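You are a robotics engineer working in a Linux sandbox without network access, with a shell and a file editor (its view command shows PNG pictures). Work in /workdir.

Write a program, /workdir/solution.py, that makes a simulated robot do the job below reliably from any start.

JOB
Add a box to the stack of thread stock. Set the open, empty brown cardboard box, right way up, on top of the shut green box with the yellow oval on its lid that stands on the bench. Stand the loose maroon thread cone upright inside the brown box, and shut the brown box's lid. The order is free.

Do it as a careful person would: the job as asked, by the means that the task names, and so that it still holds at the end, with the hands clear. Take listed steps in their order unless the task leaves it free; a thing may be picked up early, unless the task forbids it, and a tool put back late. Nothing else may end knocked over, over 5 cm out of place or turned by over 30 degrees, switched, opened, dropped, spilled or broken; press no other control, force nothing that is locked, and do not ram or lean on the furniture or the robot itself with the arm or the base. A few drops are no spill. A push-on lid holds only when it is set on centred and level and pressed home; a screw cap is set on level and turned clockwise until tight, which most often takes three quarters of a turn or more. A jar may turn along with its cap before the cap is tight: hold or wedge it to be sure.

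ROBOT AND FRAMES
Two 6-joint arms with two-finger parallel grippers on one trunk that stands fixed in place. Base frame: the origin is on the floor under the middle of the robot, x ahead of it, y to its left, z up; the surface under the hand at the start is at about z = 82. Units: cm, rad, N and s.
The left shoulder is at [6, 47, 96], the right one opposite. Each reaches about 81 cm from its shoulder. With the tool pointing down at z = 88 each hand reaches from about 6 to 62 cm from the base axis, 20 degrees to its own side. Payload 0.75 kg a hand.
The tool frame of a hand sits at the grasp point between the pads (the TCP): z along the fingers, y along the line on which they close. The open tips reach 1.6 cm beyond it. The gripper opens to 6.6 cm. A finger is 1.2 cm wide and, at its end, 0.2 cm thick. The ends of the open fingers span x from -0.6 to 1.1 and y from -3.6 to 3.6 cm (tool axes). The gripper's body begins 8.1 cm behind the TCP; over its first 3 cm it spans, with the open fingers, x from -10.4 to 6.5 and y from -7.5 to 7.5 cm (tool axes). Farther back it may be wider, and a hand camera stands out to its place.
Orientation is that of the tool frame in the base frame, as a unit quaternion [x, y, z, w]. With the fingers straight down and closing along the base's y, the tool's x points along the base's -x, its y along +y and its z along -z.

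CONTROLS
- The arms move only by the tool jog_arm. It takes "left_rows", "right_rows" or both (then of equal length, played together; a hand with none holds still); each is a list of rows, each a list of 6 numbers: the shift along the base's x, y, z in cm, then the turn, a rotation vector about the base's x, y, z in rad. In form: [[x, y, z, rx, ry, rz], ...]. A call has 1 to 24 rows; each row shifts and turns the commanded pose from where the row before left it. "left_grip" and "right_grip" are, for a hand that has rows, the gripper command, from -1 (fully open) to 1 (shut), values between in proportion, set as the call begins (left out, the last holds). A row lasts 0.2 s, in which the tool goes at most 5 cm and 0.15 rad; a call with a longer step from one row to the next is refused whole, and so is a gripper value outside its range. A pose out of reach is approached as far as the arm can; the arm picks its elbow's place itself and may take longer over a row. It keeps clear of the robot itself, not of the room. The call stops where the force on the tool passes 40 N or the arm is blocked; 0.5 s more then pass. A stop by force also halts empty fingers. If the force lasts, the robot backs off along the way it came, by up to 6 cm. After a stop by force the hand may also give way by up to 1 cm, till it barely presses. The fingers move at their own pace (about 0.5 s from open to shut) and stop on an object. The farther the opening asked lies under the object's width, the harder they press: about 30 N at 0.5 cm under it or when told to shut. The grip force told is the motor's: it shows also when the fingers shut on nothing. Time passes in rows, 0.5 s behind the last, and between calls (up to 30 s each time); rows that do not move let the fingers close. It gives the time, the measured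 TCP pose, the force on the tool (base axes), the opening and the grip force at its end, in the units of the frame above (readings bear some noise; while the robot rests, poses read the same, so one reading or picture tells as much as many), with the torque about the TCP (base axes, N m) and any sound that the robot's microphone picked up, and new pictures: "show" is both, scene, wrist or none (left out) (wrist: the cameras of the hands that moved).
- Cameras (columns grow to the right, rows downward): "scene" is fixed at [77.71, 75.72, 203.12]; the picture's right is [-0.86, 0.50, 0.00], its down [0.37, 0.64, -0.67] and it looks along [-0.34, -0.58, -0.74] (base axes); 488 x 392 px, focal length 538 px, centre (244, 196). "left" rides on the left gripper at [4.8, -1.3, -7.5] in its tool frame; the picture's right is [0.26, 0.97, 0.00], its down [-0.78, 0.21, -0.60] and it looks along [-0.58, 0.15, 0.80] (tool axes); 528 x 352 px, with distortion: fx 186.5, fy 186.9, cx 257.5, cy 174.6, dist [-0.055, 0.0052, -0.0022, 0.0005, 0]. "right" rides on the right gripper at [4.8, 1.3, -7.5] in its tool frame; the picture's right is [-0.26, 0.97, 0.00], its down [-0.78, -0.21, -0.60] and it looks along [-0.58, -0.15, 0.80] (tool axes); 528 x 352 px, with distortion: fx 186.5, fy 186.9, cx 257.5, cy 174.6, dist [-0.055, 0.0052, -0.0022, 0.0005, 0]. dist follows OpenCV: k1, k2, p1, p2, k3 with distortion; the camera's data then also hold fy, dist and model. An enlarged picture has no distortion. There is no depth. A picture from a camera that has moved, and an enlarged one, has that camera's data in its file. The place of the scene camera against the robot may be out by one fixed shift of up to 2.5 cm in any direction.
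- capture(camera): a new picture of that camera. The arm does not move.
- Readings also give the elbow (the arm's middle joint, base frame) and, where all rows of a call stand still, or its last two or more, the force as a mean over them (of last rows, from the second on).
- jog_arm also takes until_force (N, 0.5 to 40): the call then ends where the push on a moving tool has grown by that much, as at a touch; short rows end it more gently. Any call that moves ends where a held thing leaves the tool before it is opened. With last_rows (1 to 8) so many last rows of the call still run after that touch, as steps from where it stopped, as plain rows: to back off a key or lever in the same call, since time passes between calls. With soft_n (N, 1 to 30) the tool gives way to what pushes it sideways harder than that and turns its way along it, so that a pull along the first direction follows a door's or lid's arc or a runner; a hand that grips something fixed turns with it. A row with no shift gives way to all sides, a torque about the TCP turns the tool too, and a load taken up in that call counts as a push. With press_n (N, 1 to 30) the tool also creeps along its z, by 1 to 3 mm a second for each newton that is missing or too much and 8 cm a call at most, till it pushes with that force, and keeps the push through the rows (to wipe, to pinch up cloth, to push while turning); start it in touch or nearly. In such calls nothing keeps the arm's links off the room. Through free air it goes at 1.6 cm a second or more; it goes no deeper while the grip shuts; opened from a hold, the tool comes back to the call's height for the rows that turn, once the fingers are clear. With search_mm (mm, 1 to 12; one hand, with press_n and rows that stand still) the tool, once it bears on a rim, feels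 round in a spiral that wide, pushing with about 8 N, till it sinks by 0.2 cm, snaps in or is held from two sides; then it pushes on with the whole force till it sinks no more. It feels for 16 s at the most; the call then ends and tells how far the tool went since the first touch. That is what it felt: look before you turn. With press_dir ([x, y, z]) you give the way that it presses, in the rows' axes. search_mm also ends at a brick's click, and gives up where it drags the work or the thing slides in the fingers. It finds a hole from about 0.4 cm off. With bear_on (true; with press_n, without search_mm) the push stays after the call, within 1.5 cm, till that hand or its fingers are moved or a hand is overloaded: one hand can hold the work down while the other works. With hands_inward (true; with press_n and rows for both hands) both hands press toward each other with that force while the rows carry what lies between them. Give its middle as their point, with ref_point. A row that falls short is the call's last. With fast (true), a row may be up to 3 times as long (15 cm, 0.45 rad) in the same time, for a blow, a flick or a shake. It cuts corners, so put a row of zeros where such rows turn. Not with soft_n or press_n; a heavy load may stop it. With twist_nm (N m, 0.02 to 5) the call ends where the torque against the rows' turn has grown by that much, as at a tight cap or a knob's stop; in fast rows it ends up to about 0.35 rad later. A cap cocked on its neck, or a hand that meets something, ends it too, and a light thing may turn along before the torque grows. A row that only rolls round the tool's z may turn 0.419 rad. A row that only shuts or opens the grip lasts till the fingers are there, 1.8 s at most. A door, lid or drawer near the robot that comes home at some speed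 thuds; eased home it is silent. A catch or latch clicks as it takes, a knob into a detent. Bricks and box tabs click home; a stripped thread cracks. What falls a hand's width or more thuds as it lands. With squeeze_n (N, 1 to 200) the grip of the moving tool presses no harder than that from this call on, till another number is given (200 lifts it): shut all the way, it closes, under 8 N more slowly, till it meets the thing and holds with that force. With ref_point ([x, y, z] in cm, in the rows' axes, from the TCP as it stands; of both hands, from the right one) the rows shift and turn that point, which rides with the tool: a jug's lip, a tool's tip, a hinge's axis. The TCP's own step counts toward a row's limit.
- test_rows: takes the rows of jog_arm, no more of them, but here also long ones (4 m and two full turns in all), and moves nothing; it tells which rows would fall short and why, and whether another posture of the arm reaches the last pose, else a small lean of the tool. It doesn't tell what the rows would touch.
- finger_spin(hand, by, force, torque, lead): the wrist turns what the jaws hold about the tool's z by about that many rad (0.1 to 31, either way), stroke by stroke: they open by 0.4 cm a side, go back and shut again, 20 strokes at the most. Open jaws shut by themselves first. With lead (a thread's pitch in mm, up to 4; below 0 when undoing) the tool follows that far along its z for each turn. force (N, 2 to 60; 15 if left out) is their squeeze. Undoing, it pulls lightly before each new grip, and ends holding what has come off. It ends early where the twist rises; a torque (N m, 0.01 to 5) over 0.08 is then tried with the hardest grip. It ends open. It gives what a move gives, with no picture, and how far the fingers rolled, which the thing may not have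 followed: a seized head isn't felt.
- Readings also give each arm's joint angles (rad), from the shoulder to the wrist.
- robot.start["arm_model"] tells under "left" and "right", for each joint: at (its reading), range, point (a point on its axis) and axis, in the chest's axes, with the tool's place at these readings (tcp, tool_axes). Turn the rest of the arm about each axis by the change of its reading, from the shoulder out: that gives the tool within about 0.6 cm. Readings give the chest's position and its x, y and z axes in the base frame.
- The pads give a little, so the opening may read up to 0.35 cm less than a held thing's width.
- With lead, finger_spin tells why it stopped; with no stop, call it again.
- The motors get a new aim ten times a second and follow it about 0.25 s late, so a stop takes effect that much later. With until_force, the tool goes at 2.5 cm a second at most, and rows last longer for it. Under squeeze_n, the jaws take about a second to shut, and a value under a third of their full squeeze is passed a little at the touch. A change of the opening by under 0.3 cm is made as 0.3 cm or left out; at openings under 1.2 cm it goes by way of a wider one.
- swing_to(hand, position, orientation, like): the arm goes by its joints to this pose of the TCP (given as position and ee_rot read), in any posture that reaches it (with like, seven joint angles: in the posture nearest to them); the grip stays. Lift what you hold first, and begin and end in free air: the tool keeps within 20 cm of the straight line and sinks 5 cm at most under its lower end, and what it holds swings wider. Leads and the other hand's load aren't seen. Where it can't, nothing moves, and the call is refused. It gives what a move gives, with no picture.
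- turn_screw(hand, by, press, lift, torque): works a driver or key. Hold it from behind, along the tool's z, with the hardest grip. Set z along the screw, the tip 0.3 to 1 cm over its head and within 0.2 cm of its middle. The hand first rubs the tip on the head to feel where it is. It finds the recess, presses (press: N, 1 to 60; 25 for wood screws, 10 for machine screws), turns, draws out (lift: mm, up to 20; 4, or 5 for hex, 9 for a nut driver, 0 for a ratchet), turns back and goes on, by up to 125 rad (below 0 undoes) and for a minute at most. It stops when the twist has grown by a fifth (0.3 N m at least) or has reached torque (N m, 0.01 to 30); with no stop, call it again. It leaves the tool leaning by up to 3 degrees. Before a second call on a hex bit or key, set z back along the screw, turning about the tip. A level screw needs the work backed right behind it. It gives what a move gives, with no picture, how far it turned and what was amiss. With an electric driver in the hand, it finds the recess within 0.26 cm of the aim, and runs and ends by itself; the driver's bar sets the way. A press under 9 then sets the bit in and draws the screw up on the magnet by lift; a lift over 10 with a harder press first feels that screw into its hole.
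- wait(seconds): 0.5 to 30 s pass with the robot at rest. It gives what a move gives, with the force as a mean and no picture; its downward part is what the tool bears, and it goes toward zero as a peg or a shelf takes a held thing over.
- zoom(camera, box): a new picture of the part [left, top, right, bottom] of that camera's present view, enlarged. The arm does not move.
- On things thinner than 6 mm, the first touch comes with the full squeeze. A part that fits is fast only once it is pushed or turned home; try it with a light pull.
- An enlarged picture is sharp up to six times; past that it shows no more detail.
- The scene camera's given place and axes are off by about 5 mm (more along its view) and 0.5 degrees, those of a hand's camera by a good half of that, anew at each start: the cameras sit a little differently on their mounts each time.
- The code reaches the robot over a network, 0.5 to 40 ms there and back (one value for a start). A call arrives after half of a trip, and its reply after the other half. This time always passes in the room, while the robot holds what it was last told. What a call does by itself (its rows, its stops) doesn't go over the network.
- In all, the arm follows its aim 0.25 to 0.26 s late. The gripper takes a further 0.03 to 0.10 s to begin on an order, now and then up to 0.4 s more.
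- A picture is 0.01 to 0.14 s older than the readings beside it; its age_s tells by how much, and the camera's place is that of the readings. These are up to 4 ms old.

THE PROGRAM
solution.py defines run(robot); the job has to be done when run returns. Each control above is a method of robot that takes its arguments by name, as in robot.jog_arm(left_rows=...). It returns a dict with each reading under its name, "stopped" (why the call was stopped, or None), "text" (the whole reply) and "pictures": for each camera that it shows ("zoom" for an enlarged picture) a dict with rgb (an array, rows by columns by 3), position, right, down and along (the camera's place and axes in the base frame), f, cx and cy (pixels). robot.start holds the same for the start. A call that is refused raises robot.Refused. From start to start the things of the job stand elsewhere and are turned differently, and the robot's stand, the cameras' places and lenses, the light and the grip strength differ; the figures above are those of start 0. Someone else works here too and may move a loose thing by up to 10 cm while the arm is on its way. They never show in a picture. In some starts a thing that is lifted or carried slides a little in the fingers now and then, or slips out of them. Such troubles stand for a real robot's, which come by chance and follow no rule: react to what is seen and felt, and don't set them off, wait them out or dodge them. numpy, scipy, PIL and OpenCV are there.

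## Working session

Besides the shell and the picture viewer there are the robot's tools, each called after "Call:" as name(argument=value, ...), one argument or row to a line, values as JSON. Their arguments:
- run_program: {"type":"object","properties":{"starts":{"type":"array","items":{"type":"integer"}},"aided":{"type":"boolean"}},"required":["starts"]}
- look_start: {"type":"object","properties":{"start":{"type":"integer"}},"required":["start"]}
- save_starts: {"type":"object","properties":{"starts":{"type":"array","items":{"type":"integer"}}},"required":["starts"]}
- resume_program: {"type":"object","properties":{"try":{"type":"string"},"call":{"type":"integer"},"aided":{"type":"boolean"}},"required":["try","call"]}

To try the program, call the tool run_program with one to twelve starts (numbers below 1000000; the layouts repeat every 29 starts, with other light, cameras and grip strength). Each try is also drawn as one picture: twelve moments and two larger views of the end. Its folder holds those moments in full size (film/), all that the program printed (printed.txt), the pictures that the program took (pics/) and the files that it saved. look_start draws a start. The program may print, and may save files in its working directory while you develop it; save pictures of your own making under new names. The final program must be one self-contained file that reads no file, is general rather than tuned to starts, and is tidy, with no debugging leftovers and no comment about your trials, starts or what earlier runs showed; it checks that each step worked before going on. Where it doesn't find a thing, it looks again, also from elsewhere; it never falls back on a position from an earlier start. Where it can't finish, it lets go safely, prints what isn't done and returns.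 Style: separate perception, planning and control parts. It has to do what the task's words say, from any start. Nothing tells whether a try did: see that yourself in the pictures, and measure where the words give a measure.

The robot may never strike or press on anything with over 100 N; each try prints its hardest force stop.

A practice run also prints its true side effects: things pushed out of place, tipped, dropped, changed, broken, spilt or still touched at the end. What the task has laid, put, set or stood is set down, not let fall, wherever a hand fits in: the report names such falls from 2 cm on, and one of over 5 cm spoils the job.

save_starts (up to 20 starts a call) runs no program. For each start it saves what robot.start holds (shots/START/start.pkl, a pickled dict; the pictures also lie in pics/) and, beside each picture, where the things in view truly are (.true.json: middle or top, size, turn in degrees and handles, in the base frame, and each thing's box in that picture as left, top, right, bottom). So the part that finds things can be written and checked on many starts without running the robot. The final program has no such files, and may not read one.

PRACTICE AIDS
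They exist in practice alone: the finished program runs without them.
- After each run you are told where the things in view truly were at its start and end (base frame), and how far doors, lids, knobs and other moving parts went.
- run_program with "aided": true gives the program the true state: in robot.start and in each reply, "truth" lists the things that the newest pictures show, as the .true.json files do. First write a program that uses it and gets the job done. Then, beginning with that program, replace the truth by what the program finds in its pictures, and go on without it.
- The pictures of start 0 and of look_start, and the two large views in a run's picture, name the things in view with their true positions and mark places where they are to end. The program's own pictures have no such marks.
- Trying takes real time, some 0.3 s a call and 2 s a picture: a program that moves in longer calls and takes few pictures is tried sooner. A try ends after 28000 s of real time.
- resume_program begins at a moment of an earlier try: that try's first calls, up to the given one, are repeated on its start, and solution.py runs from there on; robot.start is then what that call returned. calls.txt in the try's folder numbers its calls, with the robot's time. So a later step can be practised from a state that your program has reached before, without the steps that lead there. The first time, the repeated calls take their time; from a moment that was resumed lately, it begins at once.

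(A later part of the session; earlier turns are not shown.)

Call:
run_program(
  starts=[223,224,225,226,227,228,229,230,231,232,233,234],
)

```text
start 223: the program ran to its end; ended at 241 s after 203 calls; force stops 0; side effects: none; picture: runs/036_start223/film.png
truly, at the start (base frame, cm): old empty box middle [55.5, -26.5, 86.8], turned 174.0 degrees; top of the Tajuleem box of red thread top [40.0, 0.0, 93.8], turned -90.0 degrees; thread cone middle [39.2, 30.7, 86.4], turned 19.0 degrees; heap box top [55.5, -26.5, 82.3], turned 174.0 degrees; lid middle [63.6, -27.4, 98.0], turned to 110.0 degrees (shut 0.0, open 130.0); lid middle [40.0, -0.6, 93.6], turned to -0.0 degrees (shut 0.0, open 130.0); index card middle [50.5, 48.5, 82.1], turned -90.0 degrees; rubber stamp middle [51.0, 33.0, 85.9], turned -90.0 degrees; nail brush middle [52.0, 64.0, 83.7], turned -90.0 degrees; Tajuleem box of red thread middle [40.0, 0.0, 87.7], turned -90.0 degrees
truly, at the end (base frame, cm): old empty box middle [40.7, 0.4, 98.6], turned -91.0 degrees; thread cone middle [38.5, -0.9, 98.5], turned -18.0 degrees; heap box top [40.7, 0.4, 94.1], turned -91.0 degrees; lid middle [40.7, -0.1, 103.6], turned to -0.0 degrees (shut 0.0, open 130.0); index card middle [50.5, 48.5, 82.1], turned -90.0 degrees; rubber stamp middle [51.0, 33.0, 85.9], turned -90.0 degrees; nail brush middle [52.0, 64.0, 83.7], turned -90.0 degrees; fresh shade label middle [59.5, 48.5, 82.2], turned -90.0 degrees; label backing card middle [59.5, 48.5, 82.1], turned 180.0 degrees; stationery drawer middle [39.6, -48.0, 70.2], slid to 0.0 (shut 0.0, open 32.0); shop scale tare button middle [64.7, 56.0, 88.4], slid to -0.0 (shut 0.0, open 0.2); thread cone middle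 [73.9, -46.6, 113.8], turned -90.0 degrees; spent cardboard core middle [51.0, 75.0, 87.4], turned 180.0 degrees; thread cone middle [73.9, -51.4, 113.8], turned -53.0 degrees
truly, parts that move: lid turns from 0 (shut) to 130 (open) degrees: 110 at the start, 110 to 110 on the way, 110 at the end; lid turns from 0 (shut) to 130 (open) degrees: -0 at the start, -0 to -0 on the way, -0 at the end; shop scale tare button slides from 0 (shut) to 2 (open) mm: -0 at the start, -0 to -0 on the way, -0 at the end; supplies drawer slides from 0 (shut) to 320 (open) mm: 0 at the start, 0 to 0 on the way, 0 at the end; lid turns from 0 (shut) to 130 (open) degrees: 110 at the start, -0 to 111 on the way, -0 at the end; stationery drawer slides from 0 (shut) to 320 (open) mm: 0 at the start, 0 to 0 on the way, 0 at the end; sample drawer slides from 0 (shut) to 320 (open) mm: 0 at the start, 0 to 0 on the way, 0 at the end; lid turns from 0 (shut) to 130 (open) degrees: 110 at the start, 110 to 110 on the way, 110 at the end
Done.

start 224: the program ran to its end; ended at 330 s after 272 calls; force stops 0; side effects: none; picture: runs/036_start224/film.png
truly, at the start (base frame, cm): old empty box middle [53.7, -29.9, 86.8], turned 125.0 degrees; top of the Tajuleem box of red thread top [50.0, 5.0, 93.8], turned -90.0 degrees; thread cone middle [53.8, 36.5, 86.4], turned 163.0 degrees; heap box top [53.7, -29.9, 82.3], turned 125.0 degrees; lid middle [58.4, -36.6, 98.0], turned to 110.0 degrees (shut 0.0, open 130.0); lid middle [50.0, 4.4, 93.6], turned to -0.0 degrees (shut 0.0, open 130.0); rubber stamp middle [61.0, 38.0, 85.9], turned -90.0 degrees
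truly, at the end (base frame, cm): old empty box middle [48.7, 5.1, 98.6], turned -93.0 degrees; top of the Tajuleem box of red thread top [50.0, 5.0, 93.8], turned -90.0 degrees; thread cone middle [45.5, 4.8, 98.5], turned 125.0 degrees; heap box top [48.7, 5.1, 94.1], turned -93.0 degrees; lid middle [48.7, 4.5, 103.6], turned to -0.0 degrees (shut 0.0, open 130.0); rubber stamp middle [61.0, 38.0, 85.9], turned -90.0 degrees
truly, parts that move: lid turns from 0 (shut) to 130 (open) degrees: 110 at the start, 110 to 110 on the way, 110 at the end; lid turns from 0 (shut) to 130 (open) degrees: -0 at the start, -0 to -0 on the way, -0 at the end; lid turns from 0 (shut) to 130 (open) degrees: 110 at the start, -0 to 110.3 on the way, -0 at the end; sample drawer slides from 0 (shut) to 320 (open) mm: 0 at the start, 0 to 0 on the way, 0 at the end; supplies drawer slides from 0 (shut) to 320 (open) mm: 0 at the start, 0 to 0 on the way, 0 at the end; stationery drawer slides from 0 (shut) to 320 (open) mm: 0 at the start, 0 to 0 on the way, 0 at the end; lid turns from 0 (shut) to 130 (open) degrees: 110.3 at the start, 110.3 to 110.3 on the way, 110.3 at the end; lid turns from 0 (shut) to 130 (open) degrees: 110.3 at the start, 110.3 to 110.3 on the way, 110.3 at the end
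Setback: the cone is no longer where it was
Done.

start 225: the program ran to its end; ended at 241 s after 209 calls; force stops 0; side effects: none; picture: runs/036_start225/film.png
truly, at the start (base frame, cm): old empty box middle [51.2, -23.2, 86.8], turned -105.0 degrees; top of the Tajuleem box of red thread top [40.0, 0.0, 93.8], turned -90.0 degrees; thread cone middle [44.5, 13.2, 86.4], turned 162.0 degrees; heap box top [51.2, -23.2, 82.3], turned -105.0 degrees; lid middle [53.4, -15.3, 98.0], turned to 110.0 degrees (shut 0.0, open 130.0); lid middle [40.0, -0.6, 93.6], turned to -0.0 degrees (shut 0.0, open 130.0); Tajuleem box of red thread middle [40.0, 0.0, 87.7], turned -90.0 degrees; index card middle [50.5, 48.5, 82.1], turned -90.0 degrees; rubber stamp middle [51.0, 33.0, 85.9], turned -90.0 degrees; nail brush middle [52.0, 64.0, 83.7], turned -90.0 degrees; fresh shade label middle [59.5, 48.5, 82.2], turned -90.0 degrees; label backing card middle [59.5, 48.5, 82.1], turned -180.0 degrees
truly, at the end (base frame, cm): old empty box middle [41.2, 0.6, 98.6], turned -90.0 degrees; thread cone middle [39.1, -1.1, 98.5], turned 164.0 degrees; heap box top [41.2, 0.6, 94.1], turned -90.0 degrees; lid middle [41.2, 0.0, 103.6], turned to -0.0 degrees (shut 0.0, open 130.0); index card middle [50.5, 48.5, 82.1], turned -90.0 degrees; rubber stamp middle [51.0, 33.0, 85.9], turned -90.0 degrees; nail brush middle [52.0, 64.0, 83.7], turned -90.0 degrees; fresh shade label middle [59.5, 48.5, 82.2], turned -90.0 degrees; label backing card middle [59.5, 48.5, 82.1], turned -180.0 degrees; shop scale tare button middle [64.6, 56.0, 88.4], slid to -0.0 (shut 0.0, open 0.2); spent cardboard core middle [51.0, 75.0, 87.4], turned 180.0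 degrees; thread cone middle [74.0, -46.6, 113.8], turned -90.0 degrees; stationery drawer middle [39.6, -48.0, 70.2], slid to 0.0 (shut 0.0, open 32.0); thread cone middle [74.0, -51.4, 113.8], turned -53.0 degrees
truly, parts that move: lid turns from 0 (shut) to 130 (open) degrees: 110 at the start, 110 to 110 on the way, 110 at the end; lid turns from 0 (shut) to 130 (open) degrees: -0 at the start, -0 to -0 on the way, -0 at the end; shop scale tare button slides from 0 (shut) to 2 (open) mm: -0 at the start, -0 to -0 on the way, -0 at the end; supplies drawer slides from 0 (shut) to 320 (open) mm: 0 at the start, 0 to 0 on the way, 0 at the end; lid turns from 0 (shut) to 130 (open) degrees: 110 at the start, -0 to 110.2 on the way, -0 at the end; stationery drawer slides from 0 (shut) to 320 (open) mm: 0 at the start, 0 to 0 on the way, 0 at the end; sample drawer slides from 0 (shut) to 320 (open) mm: 0 at the start, 0 to 0 on the way, 0 at the end; lid turns from 0 (shut) to 130 (open) degrees: 110 at the start, 110 to 110 on the way, 110 at the end
Done.

start 226: the program ran to its end; ended at 300 s after 253 calls; force stops 0; side effects: none; picture: runs/036_start226/film.png
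truly, at the start (base frame, cm): old empty box middle [55.9, -29.6, 86.8], turned 127.0 degrees; top of the Tajuleem box of red thread top [50.0, 0.0, 93.8], turned -90.0 degrees; thread cone middle [56.4, 20.2, 86.4], turned 10.0 degrees; heap box top [55.9, -29.6, 82.3], turned 127.0 degrees; lid middle [60.8, -36.2, 98.0], turned to 110.0 degrees (shut 0.0, open 130.0); lid middle [50.0, -0.6, 93.6], turned to -0.0 degrees (shut 0.0, open 130.0)
truly, at the end (base frame, cm): old empty box middle [51.1, 0.5, 98.6], turned -94.0 degrees; top of the Tajuleem box of red thread top [50.1, 0.0, 93.8], turned -90.0 degrees; thread cone middle [49.2, -1.5, 98.5], turned -16.0 degrees; heap box top [51.1, 0.5, 94.1], turned -94.0 degrees; lid middle [51.1, -0.1, 103.6], turned to -0.0 degrees (shut 0.0, open 130.0)
truly, parts that move: lid turns from 0 (shut) to 130 (open) degrees: 110 at the start, 110 to 110 on the way, 110 at the end; lid turns from 0 (shut) to 130 (open) degrees: -0 at the start, -0 to -0 on the way, -0 at the end; lid turns from 0 (shut) to 130 (open) degrees: 110 at the start, -0 to 111.8 on the way, -0 at the end; sample drawer slides from 0 (shut) to 320 (open) mm: 0 at the start, 0 to 0 on the way, 0 at the end; stationery drawer slides from 0 (shut) to 320 (open) mm: 0 at the start, 0 to 0 on the way, 0 at the end; lid turns from 0 (shut) to 130 (open) degrees: 110.9 at the start, 110.9 to 110.9 on the way, 110.9 at the end; lid turns from 0 (shut) to 130 (open) degrees: 110.9 at the start, 110.9 to 110.9 on the way, 110.9 at the end; lid turns from 0 (shut) to 130 (open) degrees: 110.9 at the start, 110.9 to 110.9 on the way, 110.9 at the end
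Done.

start 227: the program ran to its end; ended at 244 s after 200 calls; force stops 0; side effects: none; picture: runs/036_start227/film.png
truly, at the start (base frame, cm): old empty box middle [62.7, -22.1, 86.8], turned -107.0 degrees; top of the Tajuleem box of red thread top [50.0, 10.0, 93.8], turned -90.0 degrees; thread cone middle [41.3, 34.1, 86.4], turned 21.0 degrees; lid middle [65.1, -14.3, 98.0], turned to 110.0 degrees (shut 0.0, open 130.0); lid middle [50.0, 9.4, 93.6], turned to -0.0 degrees (shut 0.0, open 130.0); thread cone middle [40.0, 12.6, 87.7], turned -90.0 degrees; Tajuleem box of red thread middle [50.0, 10.0, 87.7], turned -90.0 degrees
truly, at the end (base frame, cm): old empty box middle [48.8, 10.0, 98.6], turned -92.0 degrees; thread cone middle [45.2, 8.9, 98.5], turned -41.0 degrees; lid middle [48.8, 9.4, 103.6], turned to -0.0 degrees (shut 0.0, open 130.0); rubber stamp middle [61.0, 43.0, 85.9], turned -90.0 degrees
truly, parts that move: lid turns from 0 (shut) to 130 (open) degrees: 110 at the start, 110 to 110 on the way, 110 at the end; lid turns from 0 (shut) to 130 (open) degrees: -0 at the start, -0 to -0 on the way, -0 at the end; lid turns from 0 (shut) to 130 (open) degrees: 110 at the start, -0 to 110.5 on the way, -0 at the end; sample drawer slides from 0 (shut) to 320 (open) mm: 0 at the start, 0 to 0 on the way, 0 at the end; supplies drawer slides from 0 (shut) to 320 (open) mm: 0 at the start, 0 to 0 on the way, 0 at the end; stationery drawer slides from 0 (shut) to 320 (open) mm: 0 at the start, 0 to 0 on the way, 0 at the end; lid turns from 0 (shut) to 130 (open) degrees: 110 at the start, 110 to 110 on the way, 110 at the end; lid turns from 0 (shut) to 130 (open) degrees: 110 at the start, 110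 to 110 on the way, 110 at the end
Done.

start 228: the program ran to its end; ended at 278 s after 240 calls; force stops 0; side effects: none; picture: runs/036_start228/film.png
truly, at the start (base frame, cm): old empty box middle [51.6, -27.7, 86.8], turned 161.0 degrees; top of the Tajuleem box of red thread top [40.0, 5.0, 93.8], turned -90.0 degrees; thread cone middle [39.0, 34.3, 86.4], turned 23.0 degrees; lid middle [59.3, -30.3, 98.0], turned to 110.0 degrees (shut 0.0, open 130.0); rubber stamp middle [51.0, 38.0, 85.9], turned -90.0 degrees; index card middle [50.5, 53.5, 82.1], turned -90.0 degrees; fresh shade label middle [59.5, 53.5, 82.2], turned -90.0 degrees; label backing card middle [59.5, 53.5, 82.1], turned -180.0 degrees; shop scale tare button middle [64.6, 61.0, 88.4], slid to -0.0 (shut 0.0, open 0.2); thread cone middle [59.0, 27.0, 87.4], turned 20.0 degrees; lid middle [40.0, 4.4, 93.6], turned to -0.0 degrees (shut 0.0, open 130.0); ink pad middle [66.0, 41.0, 82.8], turned -90.0 degrees; thread cone middle [67.0, 28.0, 87.4], turned 70.0 degrees; Tajuleem box of red thread middle [40.0, 5.0, 87.7], turned -90.0 degrees; spent cardboard core middle [51.0, 80.0, 87.4], turned 180.0 degrees
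truly, at the end (base frame, cm): old empty box middle [40.5, 5.6, 98.6], turned -89.0 degrees; thread cone middle [38.6, 4.6, 98.5], turned -14.0 degrees; lid middle [40.5, 5.0, 103.6], turned to -0.0 degrees (shut 0.0, open 130.0); rubber stamp middle [51.0, 38.0, 85.9], turned -90.0 degrees; thread cone middle [59.0, 27.0, 87.4], turned 20.0 degrees; thread cone middle [74.0, -46.4, 113.8], turned -53.0 degrees; thread cone middle [74.0, -41.6, 113.8], turned -90.0 degrees; stationery drawer middle [39.6, -43.0, 70.2], slid to 0.0 (shut 0.0, open 32.0)
truly, parts that move: lid turns from 0 (shut) to 130 (open) degrees: 110 at the start, 110 to 110 on the way, 110 at the end; shop scale tare button slides from 0 (shut) to 2 (open) mm: -0 at the start, -0 to -0 on the way, -0 at the end; lid turns from 0 (shut) to 130 (open) degrees: -0 at the start, -0 to -0 on the way, -0 at the end; lid turns from 0 (shut) to 130 (open) degrees: 110 at the start, -0 to 110.3 on the way, -0 at the end; stationery drawer slides from 0 (shut) to 320 (open) mm: 0 at the start, 0 to 0 on the way, 0 at the end; sample drawer slides from 0 (shut) to 320 (open) mm: 0 at the start, 0 to 0 on the way, 0 at the end; supplies drawer slides from 0 (shut) to 320 (open) mm: 0 at the start, 0 to 0 on the way, 0 at the end; lid turns from 0 (shut) to 130 (open) degrees: 110 at the start, 110 to 110 on the way, 110 at the end
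Setback: the left arm stopped: stopped in row 6 (left hand): the held thing left the tool; the commanded pose is now the measured one
Done.

start 229: the program ran to its end; ended at 280 s after 236 calls; force stops 0; side effects: none; picture: runs/036_start229/film.png
truly, at the start (base frame, cm): old empty box middle [56.8, -23.1, 86.8], turned -129.0 degrees; top of the Tajuleem box of red thread top [50.0, 0.0, 93.8], turned -90.0 degrees; thread cone middle [35.9, 17.3, 86.4], turned -84.0 degrees; heap box top [56.8, -23.1, 82.3], turned -129.0 degrees; lid middle [61.9, -16.8, 98.0], turned to 110.0 degrees (shut 0.0, open 130.0); thread cone middle [40.0, -2.4, 87.7], turned -53.0 degrees; lid middle [50.0, -0.6, 93.6], turned to -0.0 degrees (shut 0.0, open 130.0); thread cone middle [40.0, 2.7, 87.7], turned -90.0 degrees; Tajuleem box of red thread middle [50.0, 0.0, 87.7], turned -90.0 degrees
truly, at the end (base frame, cm): old empty box middle [49.8, 0.0, 98.6], turned -88.0 degrees; thread cone middle [47.9, -2.0, 98.5], turned -99.0 degrees; lid middle [49.8, -0.5, 103.6], turned to -0.0 degrees (shut 0.0, open 130.0); index card middle [60.5, 48.5, 82.1], turned -90.0 degrees; rubber stamp middle [61.0, 33.0, 85.9], turned -90.0 degrees
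truly, parts that move: lid turns from 0 (shut) to 130 (open) degrees: 110 at the start, 110 to 110 on the way, 110 at the end; lid turns from 0 (shut) to 130 (open) degrees: -0 at the start, -0 to -0 on the way, -0 at the end; lid turns from 0 (shut) to 130 (open) degrees: 110 at the start, -0 to 110.3 on the way, -0 at the end; sample drawer slides from 0 (shut) to 320 (open) mm: 0 at the start, 0 to 0 on the way, 0 at the end; lid turns from 0 (shut) to 130 (open) degrees: 110.1 at the start, 110.1 to 110.1 on the way, 110.1 at the end; lid turns from 0 (shut) to 130 (open) degrees: 110.1 at the start, 110.1 to 110.1 on the way, 110.1 at the end; stationery drawer slides from 0 (shut) to 320 (open) mm: 0 at the start, 0 to 0 on the way, 0 at the end; lid turns from 0 (shut) to 130 (open) degrees: 110.1 at the start, 110.1 to 110.1 on the way, 110.1 at the end
Done.

start 230: the program ran to its end; ended at 239 s after 201 calls; force stops 0; side effects: none; picture: runs/036_start230/film.png
truly, at the start (base frame, cm): old empty box middle [59.4, -22.3, 86.8], turned -172.0 degrees; top of the Tajuleem box of red thread top [45.0, 5.0, 93.8], turned -90.0 degrees; thread cone middle [53.0, 20.7, 86.4], turned -4.0 degrees; heap box top [59.4, -22.3, 82.3], turned -172.0 degrees; lid middle [67.5, -21.2, 98.0], turned to 110.0 degrees (shut 0.0, open 130.0); lid middle [45.0, 4.4, 93.6], turned to -0.0 degrees (shut 0.0, open 130.0); Tajuleem box of red thread middle [45.0, 5.0, 87.7], turned -90.0 degrees; rubber stamp middle [56.0, 38.0, 85.9], turned -90.0 degrees; index card middle [55.5, 53.5, 82.1], turned -90.0 degrees
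truly, at the end (base frame, cm): old empty box middle [46.4, 5.6, 98.6], turned -88.0 degrees; thread cone middle [44.3, 3.7, 98.5], turned -33.0 degrees; heap box top [46.4, 5.6, 94.1], turned -88.0 degrees; lid middle [46.4, 5.0, 103.6], turned to -0.0 degrees (shut 0.0, open 130.0); rubber stamp middle [56.0, 38.0, 85.9], turned -90.0 degrees; index card middle [55.5, 53.5, 82.1], turned -90.0 degrees; stationery drawer middle [44.6, -43.0, 70.2], slid to 0.0 (shut 0.0, open 32.0)
truly, parts that move: lid turns from 0 (shut) to 130 (open) degrees: 110 at the start, 110 to 110 on the way, 110 at the end; lid turns from 0 (shut) to 130 (open) degrees: -0 at the start, -0 to -0 on the way, -0 at the end; supplies drawer slides from 0 (shut) to 320 (open) mm: 0 at the start, 0 to 0 on the way, 0 at the end; lid turns from 0 (shut) to 130 (open) degrees: 110 at the start, -0 to 110.2 on the way, -0 at the end; sample drawer slides from 0 (shut) to 320 (open) mm: 0 at the start, 0 to 0 on the way, 0 at the end; lid turns from 0 (shut) to 130 (open) degrees: 110 at the start, 110 to 110 on the way, 110 at the end; lid turns from 0 (shut) to 130 (open) degrees: 110 at the start, 110 to 110 on the way, 110 at the end; lid turns from 0 (shut) to 130 (open) degrees: 110 at the start, 110 to 110 on the way, 110 at the end
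Done.

start 231: the program ran to its end; ended at 298 s after 251 calls; force stops 0; side effects: none; picture: runs/036_start231/film.png
truly, at the start (base frame, cm): old empty box middle [49.8, -17.8, 86.8], turned 151.0 degrees; top of the Tajuleem box of red thread top [45.0, 5.0, 93.8], turned -90.0 degrees; thread cone middle [32.1, 15.2, 86.4], turned 15.0 degrees; heap box top [49.8, -17.8, 82.3], turned 151.0 degrees; lid middle [56.9, -21.8, 98.0], turned to 110.0 degrees (shut 0.0, open 130.0); lid middle [45.0, 4.4, 93.6], turned to -0.0 degrees (shut 0.0, open 130.0); rubber stamp middle [56.0, 38.0, 85.9], turned -90.0 degrees; index card middle [55.5, 53.5, 82.1], turned -90.0 degrees; Tajuleem box of red thread middle [45.0, 5.0, 87.7], turned -90.0 degrees
truly, at the end (base frame, cm): old empty box middle [44.8, 5.7, 98.6], turned -92.0 degrees; thread cone middle [42.9, 4.5, 98.5], turned 52.0 degrees; lid middle [44.8, 5.1, 103.6], turned to -0.0 degrees (shut 0.0, open 130.0); index card middle [55.5, 53.5, 82.1], turned -90.0 degrees; nail brush middle [57.0, 69.0, 83.7], turned -90.0 degrees
truly, parts that move: lid turns from 0 (shut) to 130 (open) degrees: 110 at the start, 110 to 110 on the way, 110 at the end; lid turns from 0 (shut) to 130 (open) degrees: -0 at the start, -0 to -0 on the way, -0 at the end; supplies drawer slides from 0 (shut) to 320 (open) mm: 0 at the start, 0 to 0 on the way, 0 at the end; lid turns from 0 (shut) to 130 (open) degrees: 110 at the start, -0 to 110.8 on the way, -0 at the end; stationery drawer slides from 0 (shut) to 320 (open) mm: 0 at the start, 0 to 0 on the way, 0 at the end; sample drawer slides from 0 (shut) to 320 (open) mm: 0 at the start, 0 to 0 on the way, 0 at the end;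 lid turns from 0 (shut) to 130 (open) degrees: 110.4 at the start, 110.4 to 110.4 on the way, 110.4 at the end; lid turns from 0 (shut) to 130 (open) degrees: 110.4 at the start, 110.4 to 110.4 on the way, 110.4 at the end
Done.

start 232: the program ran to its end; ended at 291 s after 249 calls; force stops 0; side effects: none; picture: runs/036_start232/film.png
truly, at the start (base frame, cm): old empty box middle [48.6, -29.2, 86.8], turned 114.0 degrees; top of the Tajuleem box of red thread top [45.0, 5.0, 93.8], turned -90.0 degrees; thread cone middle [37.8, 23.2, 86.4], turned 59.0 degrees; heap box top [48.6, -29.2, 82.3], turned 114.0 degrees; lid middle [52.0, -36.6, 98.0], turned to 110.0 degrees (shut 0.0, open 130.0); rubber stamp middle [56.0, 38.0, 85.9], turned -90.0 degrees; index card middle [55.5, 53.5, 82.1], turned -90.0 degrees; lid middle [45.0, 4.4, 93.6], turned to -0.0 degrees (shut 0.0, open 130.0); fresh shade label middle [64.5, 53.5, 82.2], turned -90.0 degrees; label backing card middle [64.5, 53.5, 82.1], turned -180.0 degrees; nail brush middle [57.0, 69.0, 83.7], turned -90.0 degrees; thread cone middle [35.0, 7.7, 87.7], turned -90.0 degrees; shop scale tare button middle [69.6, 61.0, 88.4], slid to -0.0 (shut 0.0, open 0.2); Tajuleem box of red thread middle [45.0, 5.0, 87.7], turned -90.0 degrees; ink pad middle [71.0, 41.0, 82.8], turned -90.0 degrees
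truly, at the end (base frame, cm): old empty box middle [45.5, 5.8, 98.6], turned -91.0 degrees; thread cone middle [43.3, 4.0, 98.5], turned 35.0 degrees; lid middle [45.5, 5.2, 103.6], turned to -0.0 degrees (shut 0.0, open 130.0); index card middle [55.5, 53.5, 82.1], turned -90.0 degrees; stationery drawer middle [44.6, -43.0, 70.2], slid to 0.0 (shut 0.0, open 32.0)
truly, parts that move: lid turns from 0 (shut) to 130 (open) degrees: 110 at the start, 109.9 to 110 on the way, 109.9 at the end; lid turns from 0 (shut) to 130 (open) degrees: -0 at the start, -0 to -0 on the way, -0 at the end; shop scale tare button slides from 0 (shut) to 2 (open) mm: -0 at the start, -0 to -0 on the way, -0 at the end; lid turns from 0 (shut) to 130 (open) degrees: 110 at the start, -0 to 110.3 on the way, -0 at the end; stationery drawer slides from 0 (shut) to 320 (open) mm: 0 at the start, 0 to 0 on the way, 0 at the end; sample drawer slides from 0 (shut) to 320 (open) mm: 0 at the start, 0 to 0 on the way, 0 at the end; supplies drawer slides from 0 (shut) to 320 (open) mm: 0 at the start, 0 to 0 on the way, 0 at the end; lid turns from 0 (shut) to 130 (open) degrees: 109.9 at the start, 109.9 to 109.9 on the way, 109.9 at the end
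Done.

start 233: the program ran to its end; ended at 345 s after 295 calls; force stops 0; side effects: none; picture: runs/036_start233/film.png
truly, at the start (base frame, cm): old empty box middle [55.4, -17.3, 86.8], turned 142.0 degrees; top of the Tajuleem box of red thread top [50.0, 10.0, 93.8], turned -90.0 degrees; thread cone middle [50.9, 40.8, 86.4], turned 99.0 degrees; heap box top [55.4, -17.3, 82.3], turned 142.0 degrees; lid middle [61.8, -22.4, 98.0], turned to 110.0 degrees (shut 0.0, open 130.0); thread cone middle [40.0, 12.6, 87.7], turned -90.0 degrees; lid middle [50.0, 9.4, 93.6], turned to -0.0 degrees (shut 0.0, open 130.0); Tajuleem box of red thread middle [50.0, 10.0, 87.7], turned -90.0 degrees
truly, at the end (base frame, cm): old empty box middle [49.6, 10.2, 98.6], turned -91.0 degrees; thread cone middle [46.4, 10.1, 98.5], turned 39.0 degrees; lid middle [49.6, 9.7, 103.6], turned to -0.0 degrees (shut 0.0, open 130.0); rubber stamp middle [61.0, 43.0, 85.9], turned -90.0 degrees
truly, parts that move: lid turns from 0 (shut) to 130 (open) degrees: 110 at the start, 110 to 110 on the way, 110 at the end; lid turns from 0 (shut) to 130 (open) degrees: -0 at the start, -0 to -0 on the way, -0 at the end; lid turns from 0 (shut) to 130 (open) degrees: 110 at the start, -0 to 111.9 on the way, -0 at the end; sample drawer slides from 0 (shut) to 320 (open) mm: 0 at the start, 0 to 0 on the way, 0 at the end; supplies drawer slides from 0 (shut) to 320 (open) mm: 0 at the start, 0 to 0 on the way, 0 at the end; shop scale tare button slides from 0 (shut) to 2 (open) mm: -0 at the start, -0 to -0 on the way, -0 at the end; lid turns from 0 (shut) to 130 (open) degrees: 110.2 at the start, 110.2 to 110.2 on the way, 110.2 at the end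; lid turns from 0 (shut) to 130 (open) degrees: 110.2 at the start, 110.2 to 110.2 on the way, 110.2 at the end
Done.

start 234: the program ran to its end; ended at 295 s after 254 calls; force stops 0; side effects: none; picture: runs/036_start234/film.png
truly, at the start (base frame, cm): old empty box middle [61.5, -27.1, 86.8], turned 127.0 degrees; top of the Tajuleem box of red thread top [50.0, 5.0, 93.8], turned -90.0 degrees; thread cone middle [41.3, 20.1, 86.4], turned 101.0 degrees; heap box top [61.5, -27.1, 82.3], turned 127.0 degrees; lid middle [66.4, -33.7, 98.0], turned to 110.0 degrees (shut 0.0, open 130.0); rubber stamp middle [61.0, 38.0, 85.9], turned -90.0 degrees; index card middle [60.5, 53.5, 82.1], turned -90.0 degrees; nail brush middle [62.0, 69.0, 83.7], turned -90.0 degrees; fresh shade label middle [69.5, 53.5, 82.2], turned -90.0 degrees; label backing card middle [69.5, 53.5, 82.1], turned 180.0 degrees; thread cone middle [69.0, 27.0, 87.4], turned 20.0 degrees
truly, at the end (base frame, cm): old empty box middle [49.2, 5.2, 98.6], turned -91.0 degrees; thread cone middle [47.1, 3.8, 98.5], turned 76.0 degrees; lid middle [49.2, 4.6, 103.6], turned to -0.0 degrees (shut 0.0, open 130.0)
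truly, parts that move: lid turns from 0 (shut) to 130 (open) degrees: 110 at the start, -0 to 110.6 on the way, -0 at the end; lid turns from 0 (shut) to 130 (open) degrees: 110 at the start, 110 to 110 on the way, 110 at the end; lid turns from 0 (shut) to 130 (open) degrees: -0 at the start, -0 to -0 on the way, -0 at the end; sample drawer slides from 0 (shut) to 320 (open) mm: 0 at the start, 0 to 0 on the way, 0 at the end; stationery drawer slides from 0 (shut) to 320 (open) mm: 0 at the start, 0 to 0 on the way, 0 at the end; lid turns from 0 (shut) to 130 (open) degrees: 110.2 at the start, 110.2 to 110.2 on the way, 110.2 at the end; lid turns from 0 (shut) to 130 (open) degrees: 110.2 at the start, 110.2 to 110.2 on the way, 110.2 at the end; lid turns from 0 (shut) to 130 (open) degrees: 110.2 at the start, 110.2 to 110.2 on the way, 110.2 at the end
Done.
```

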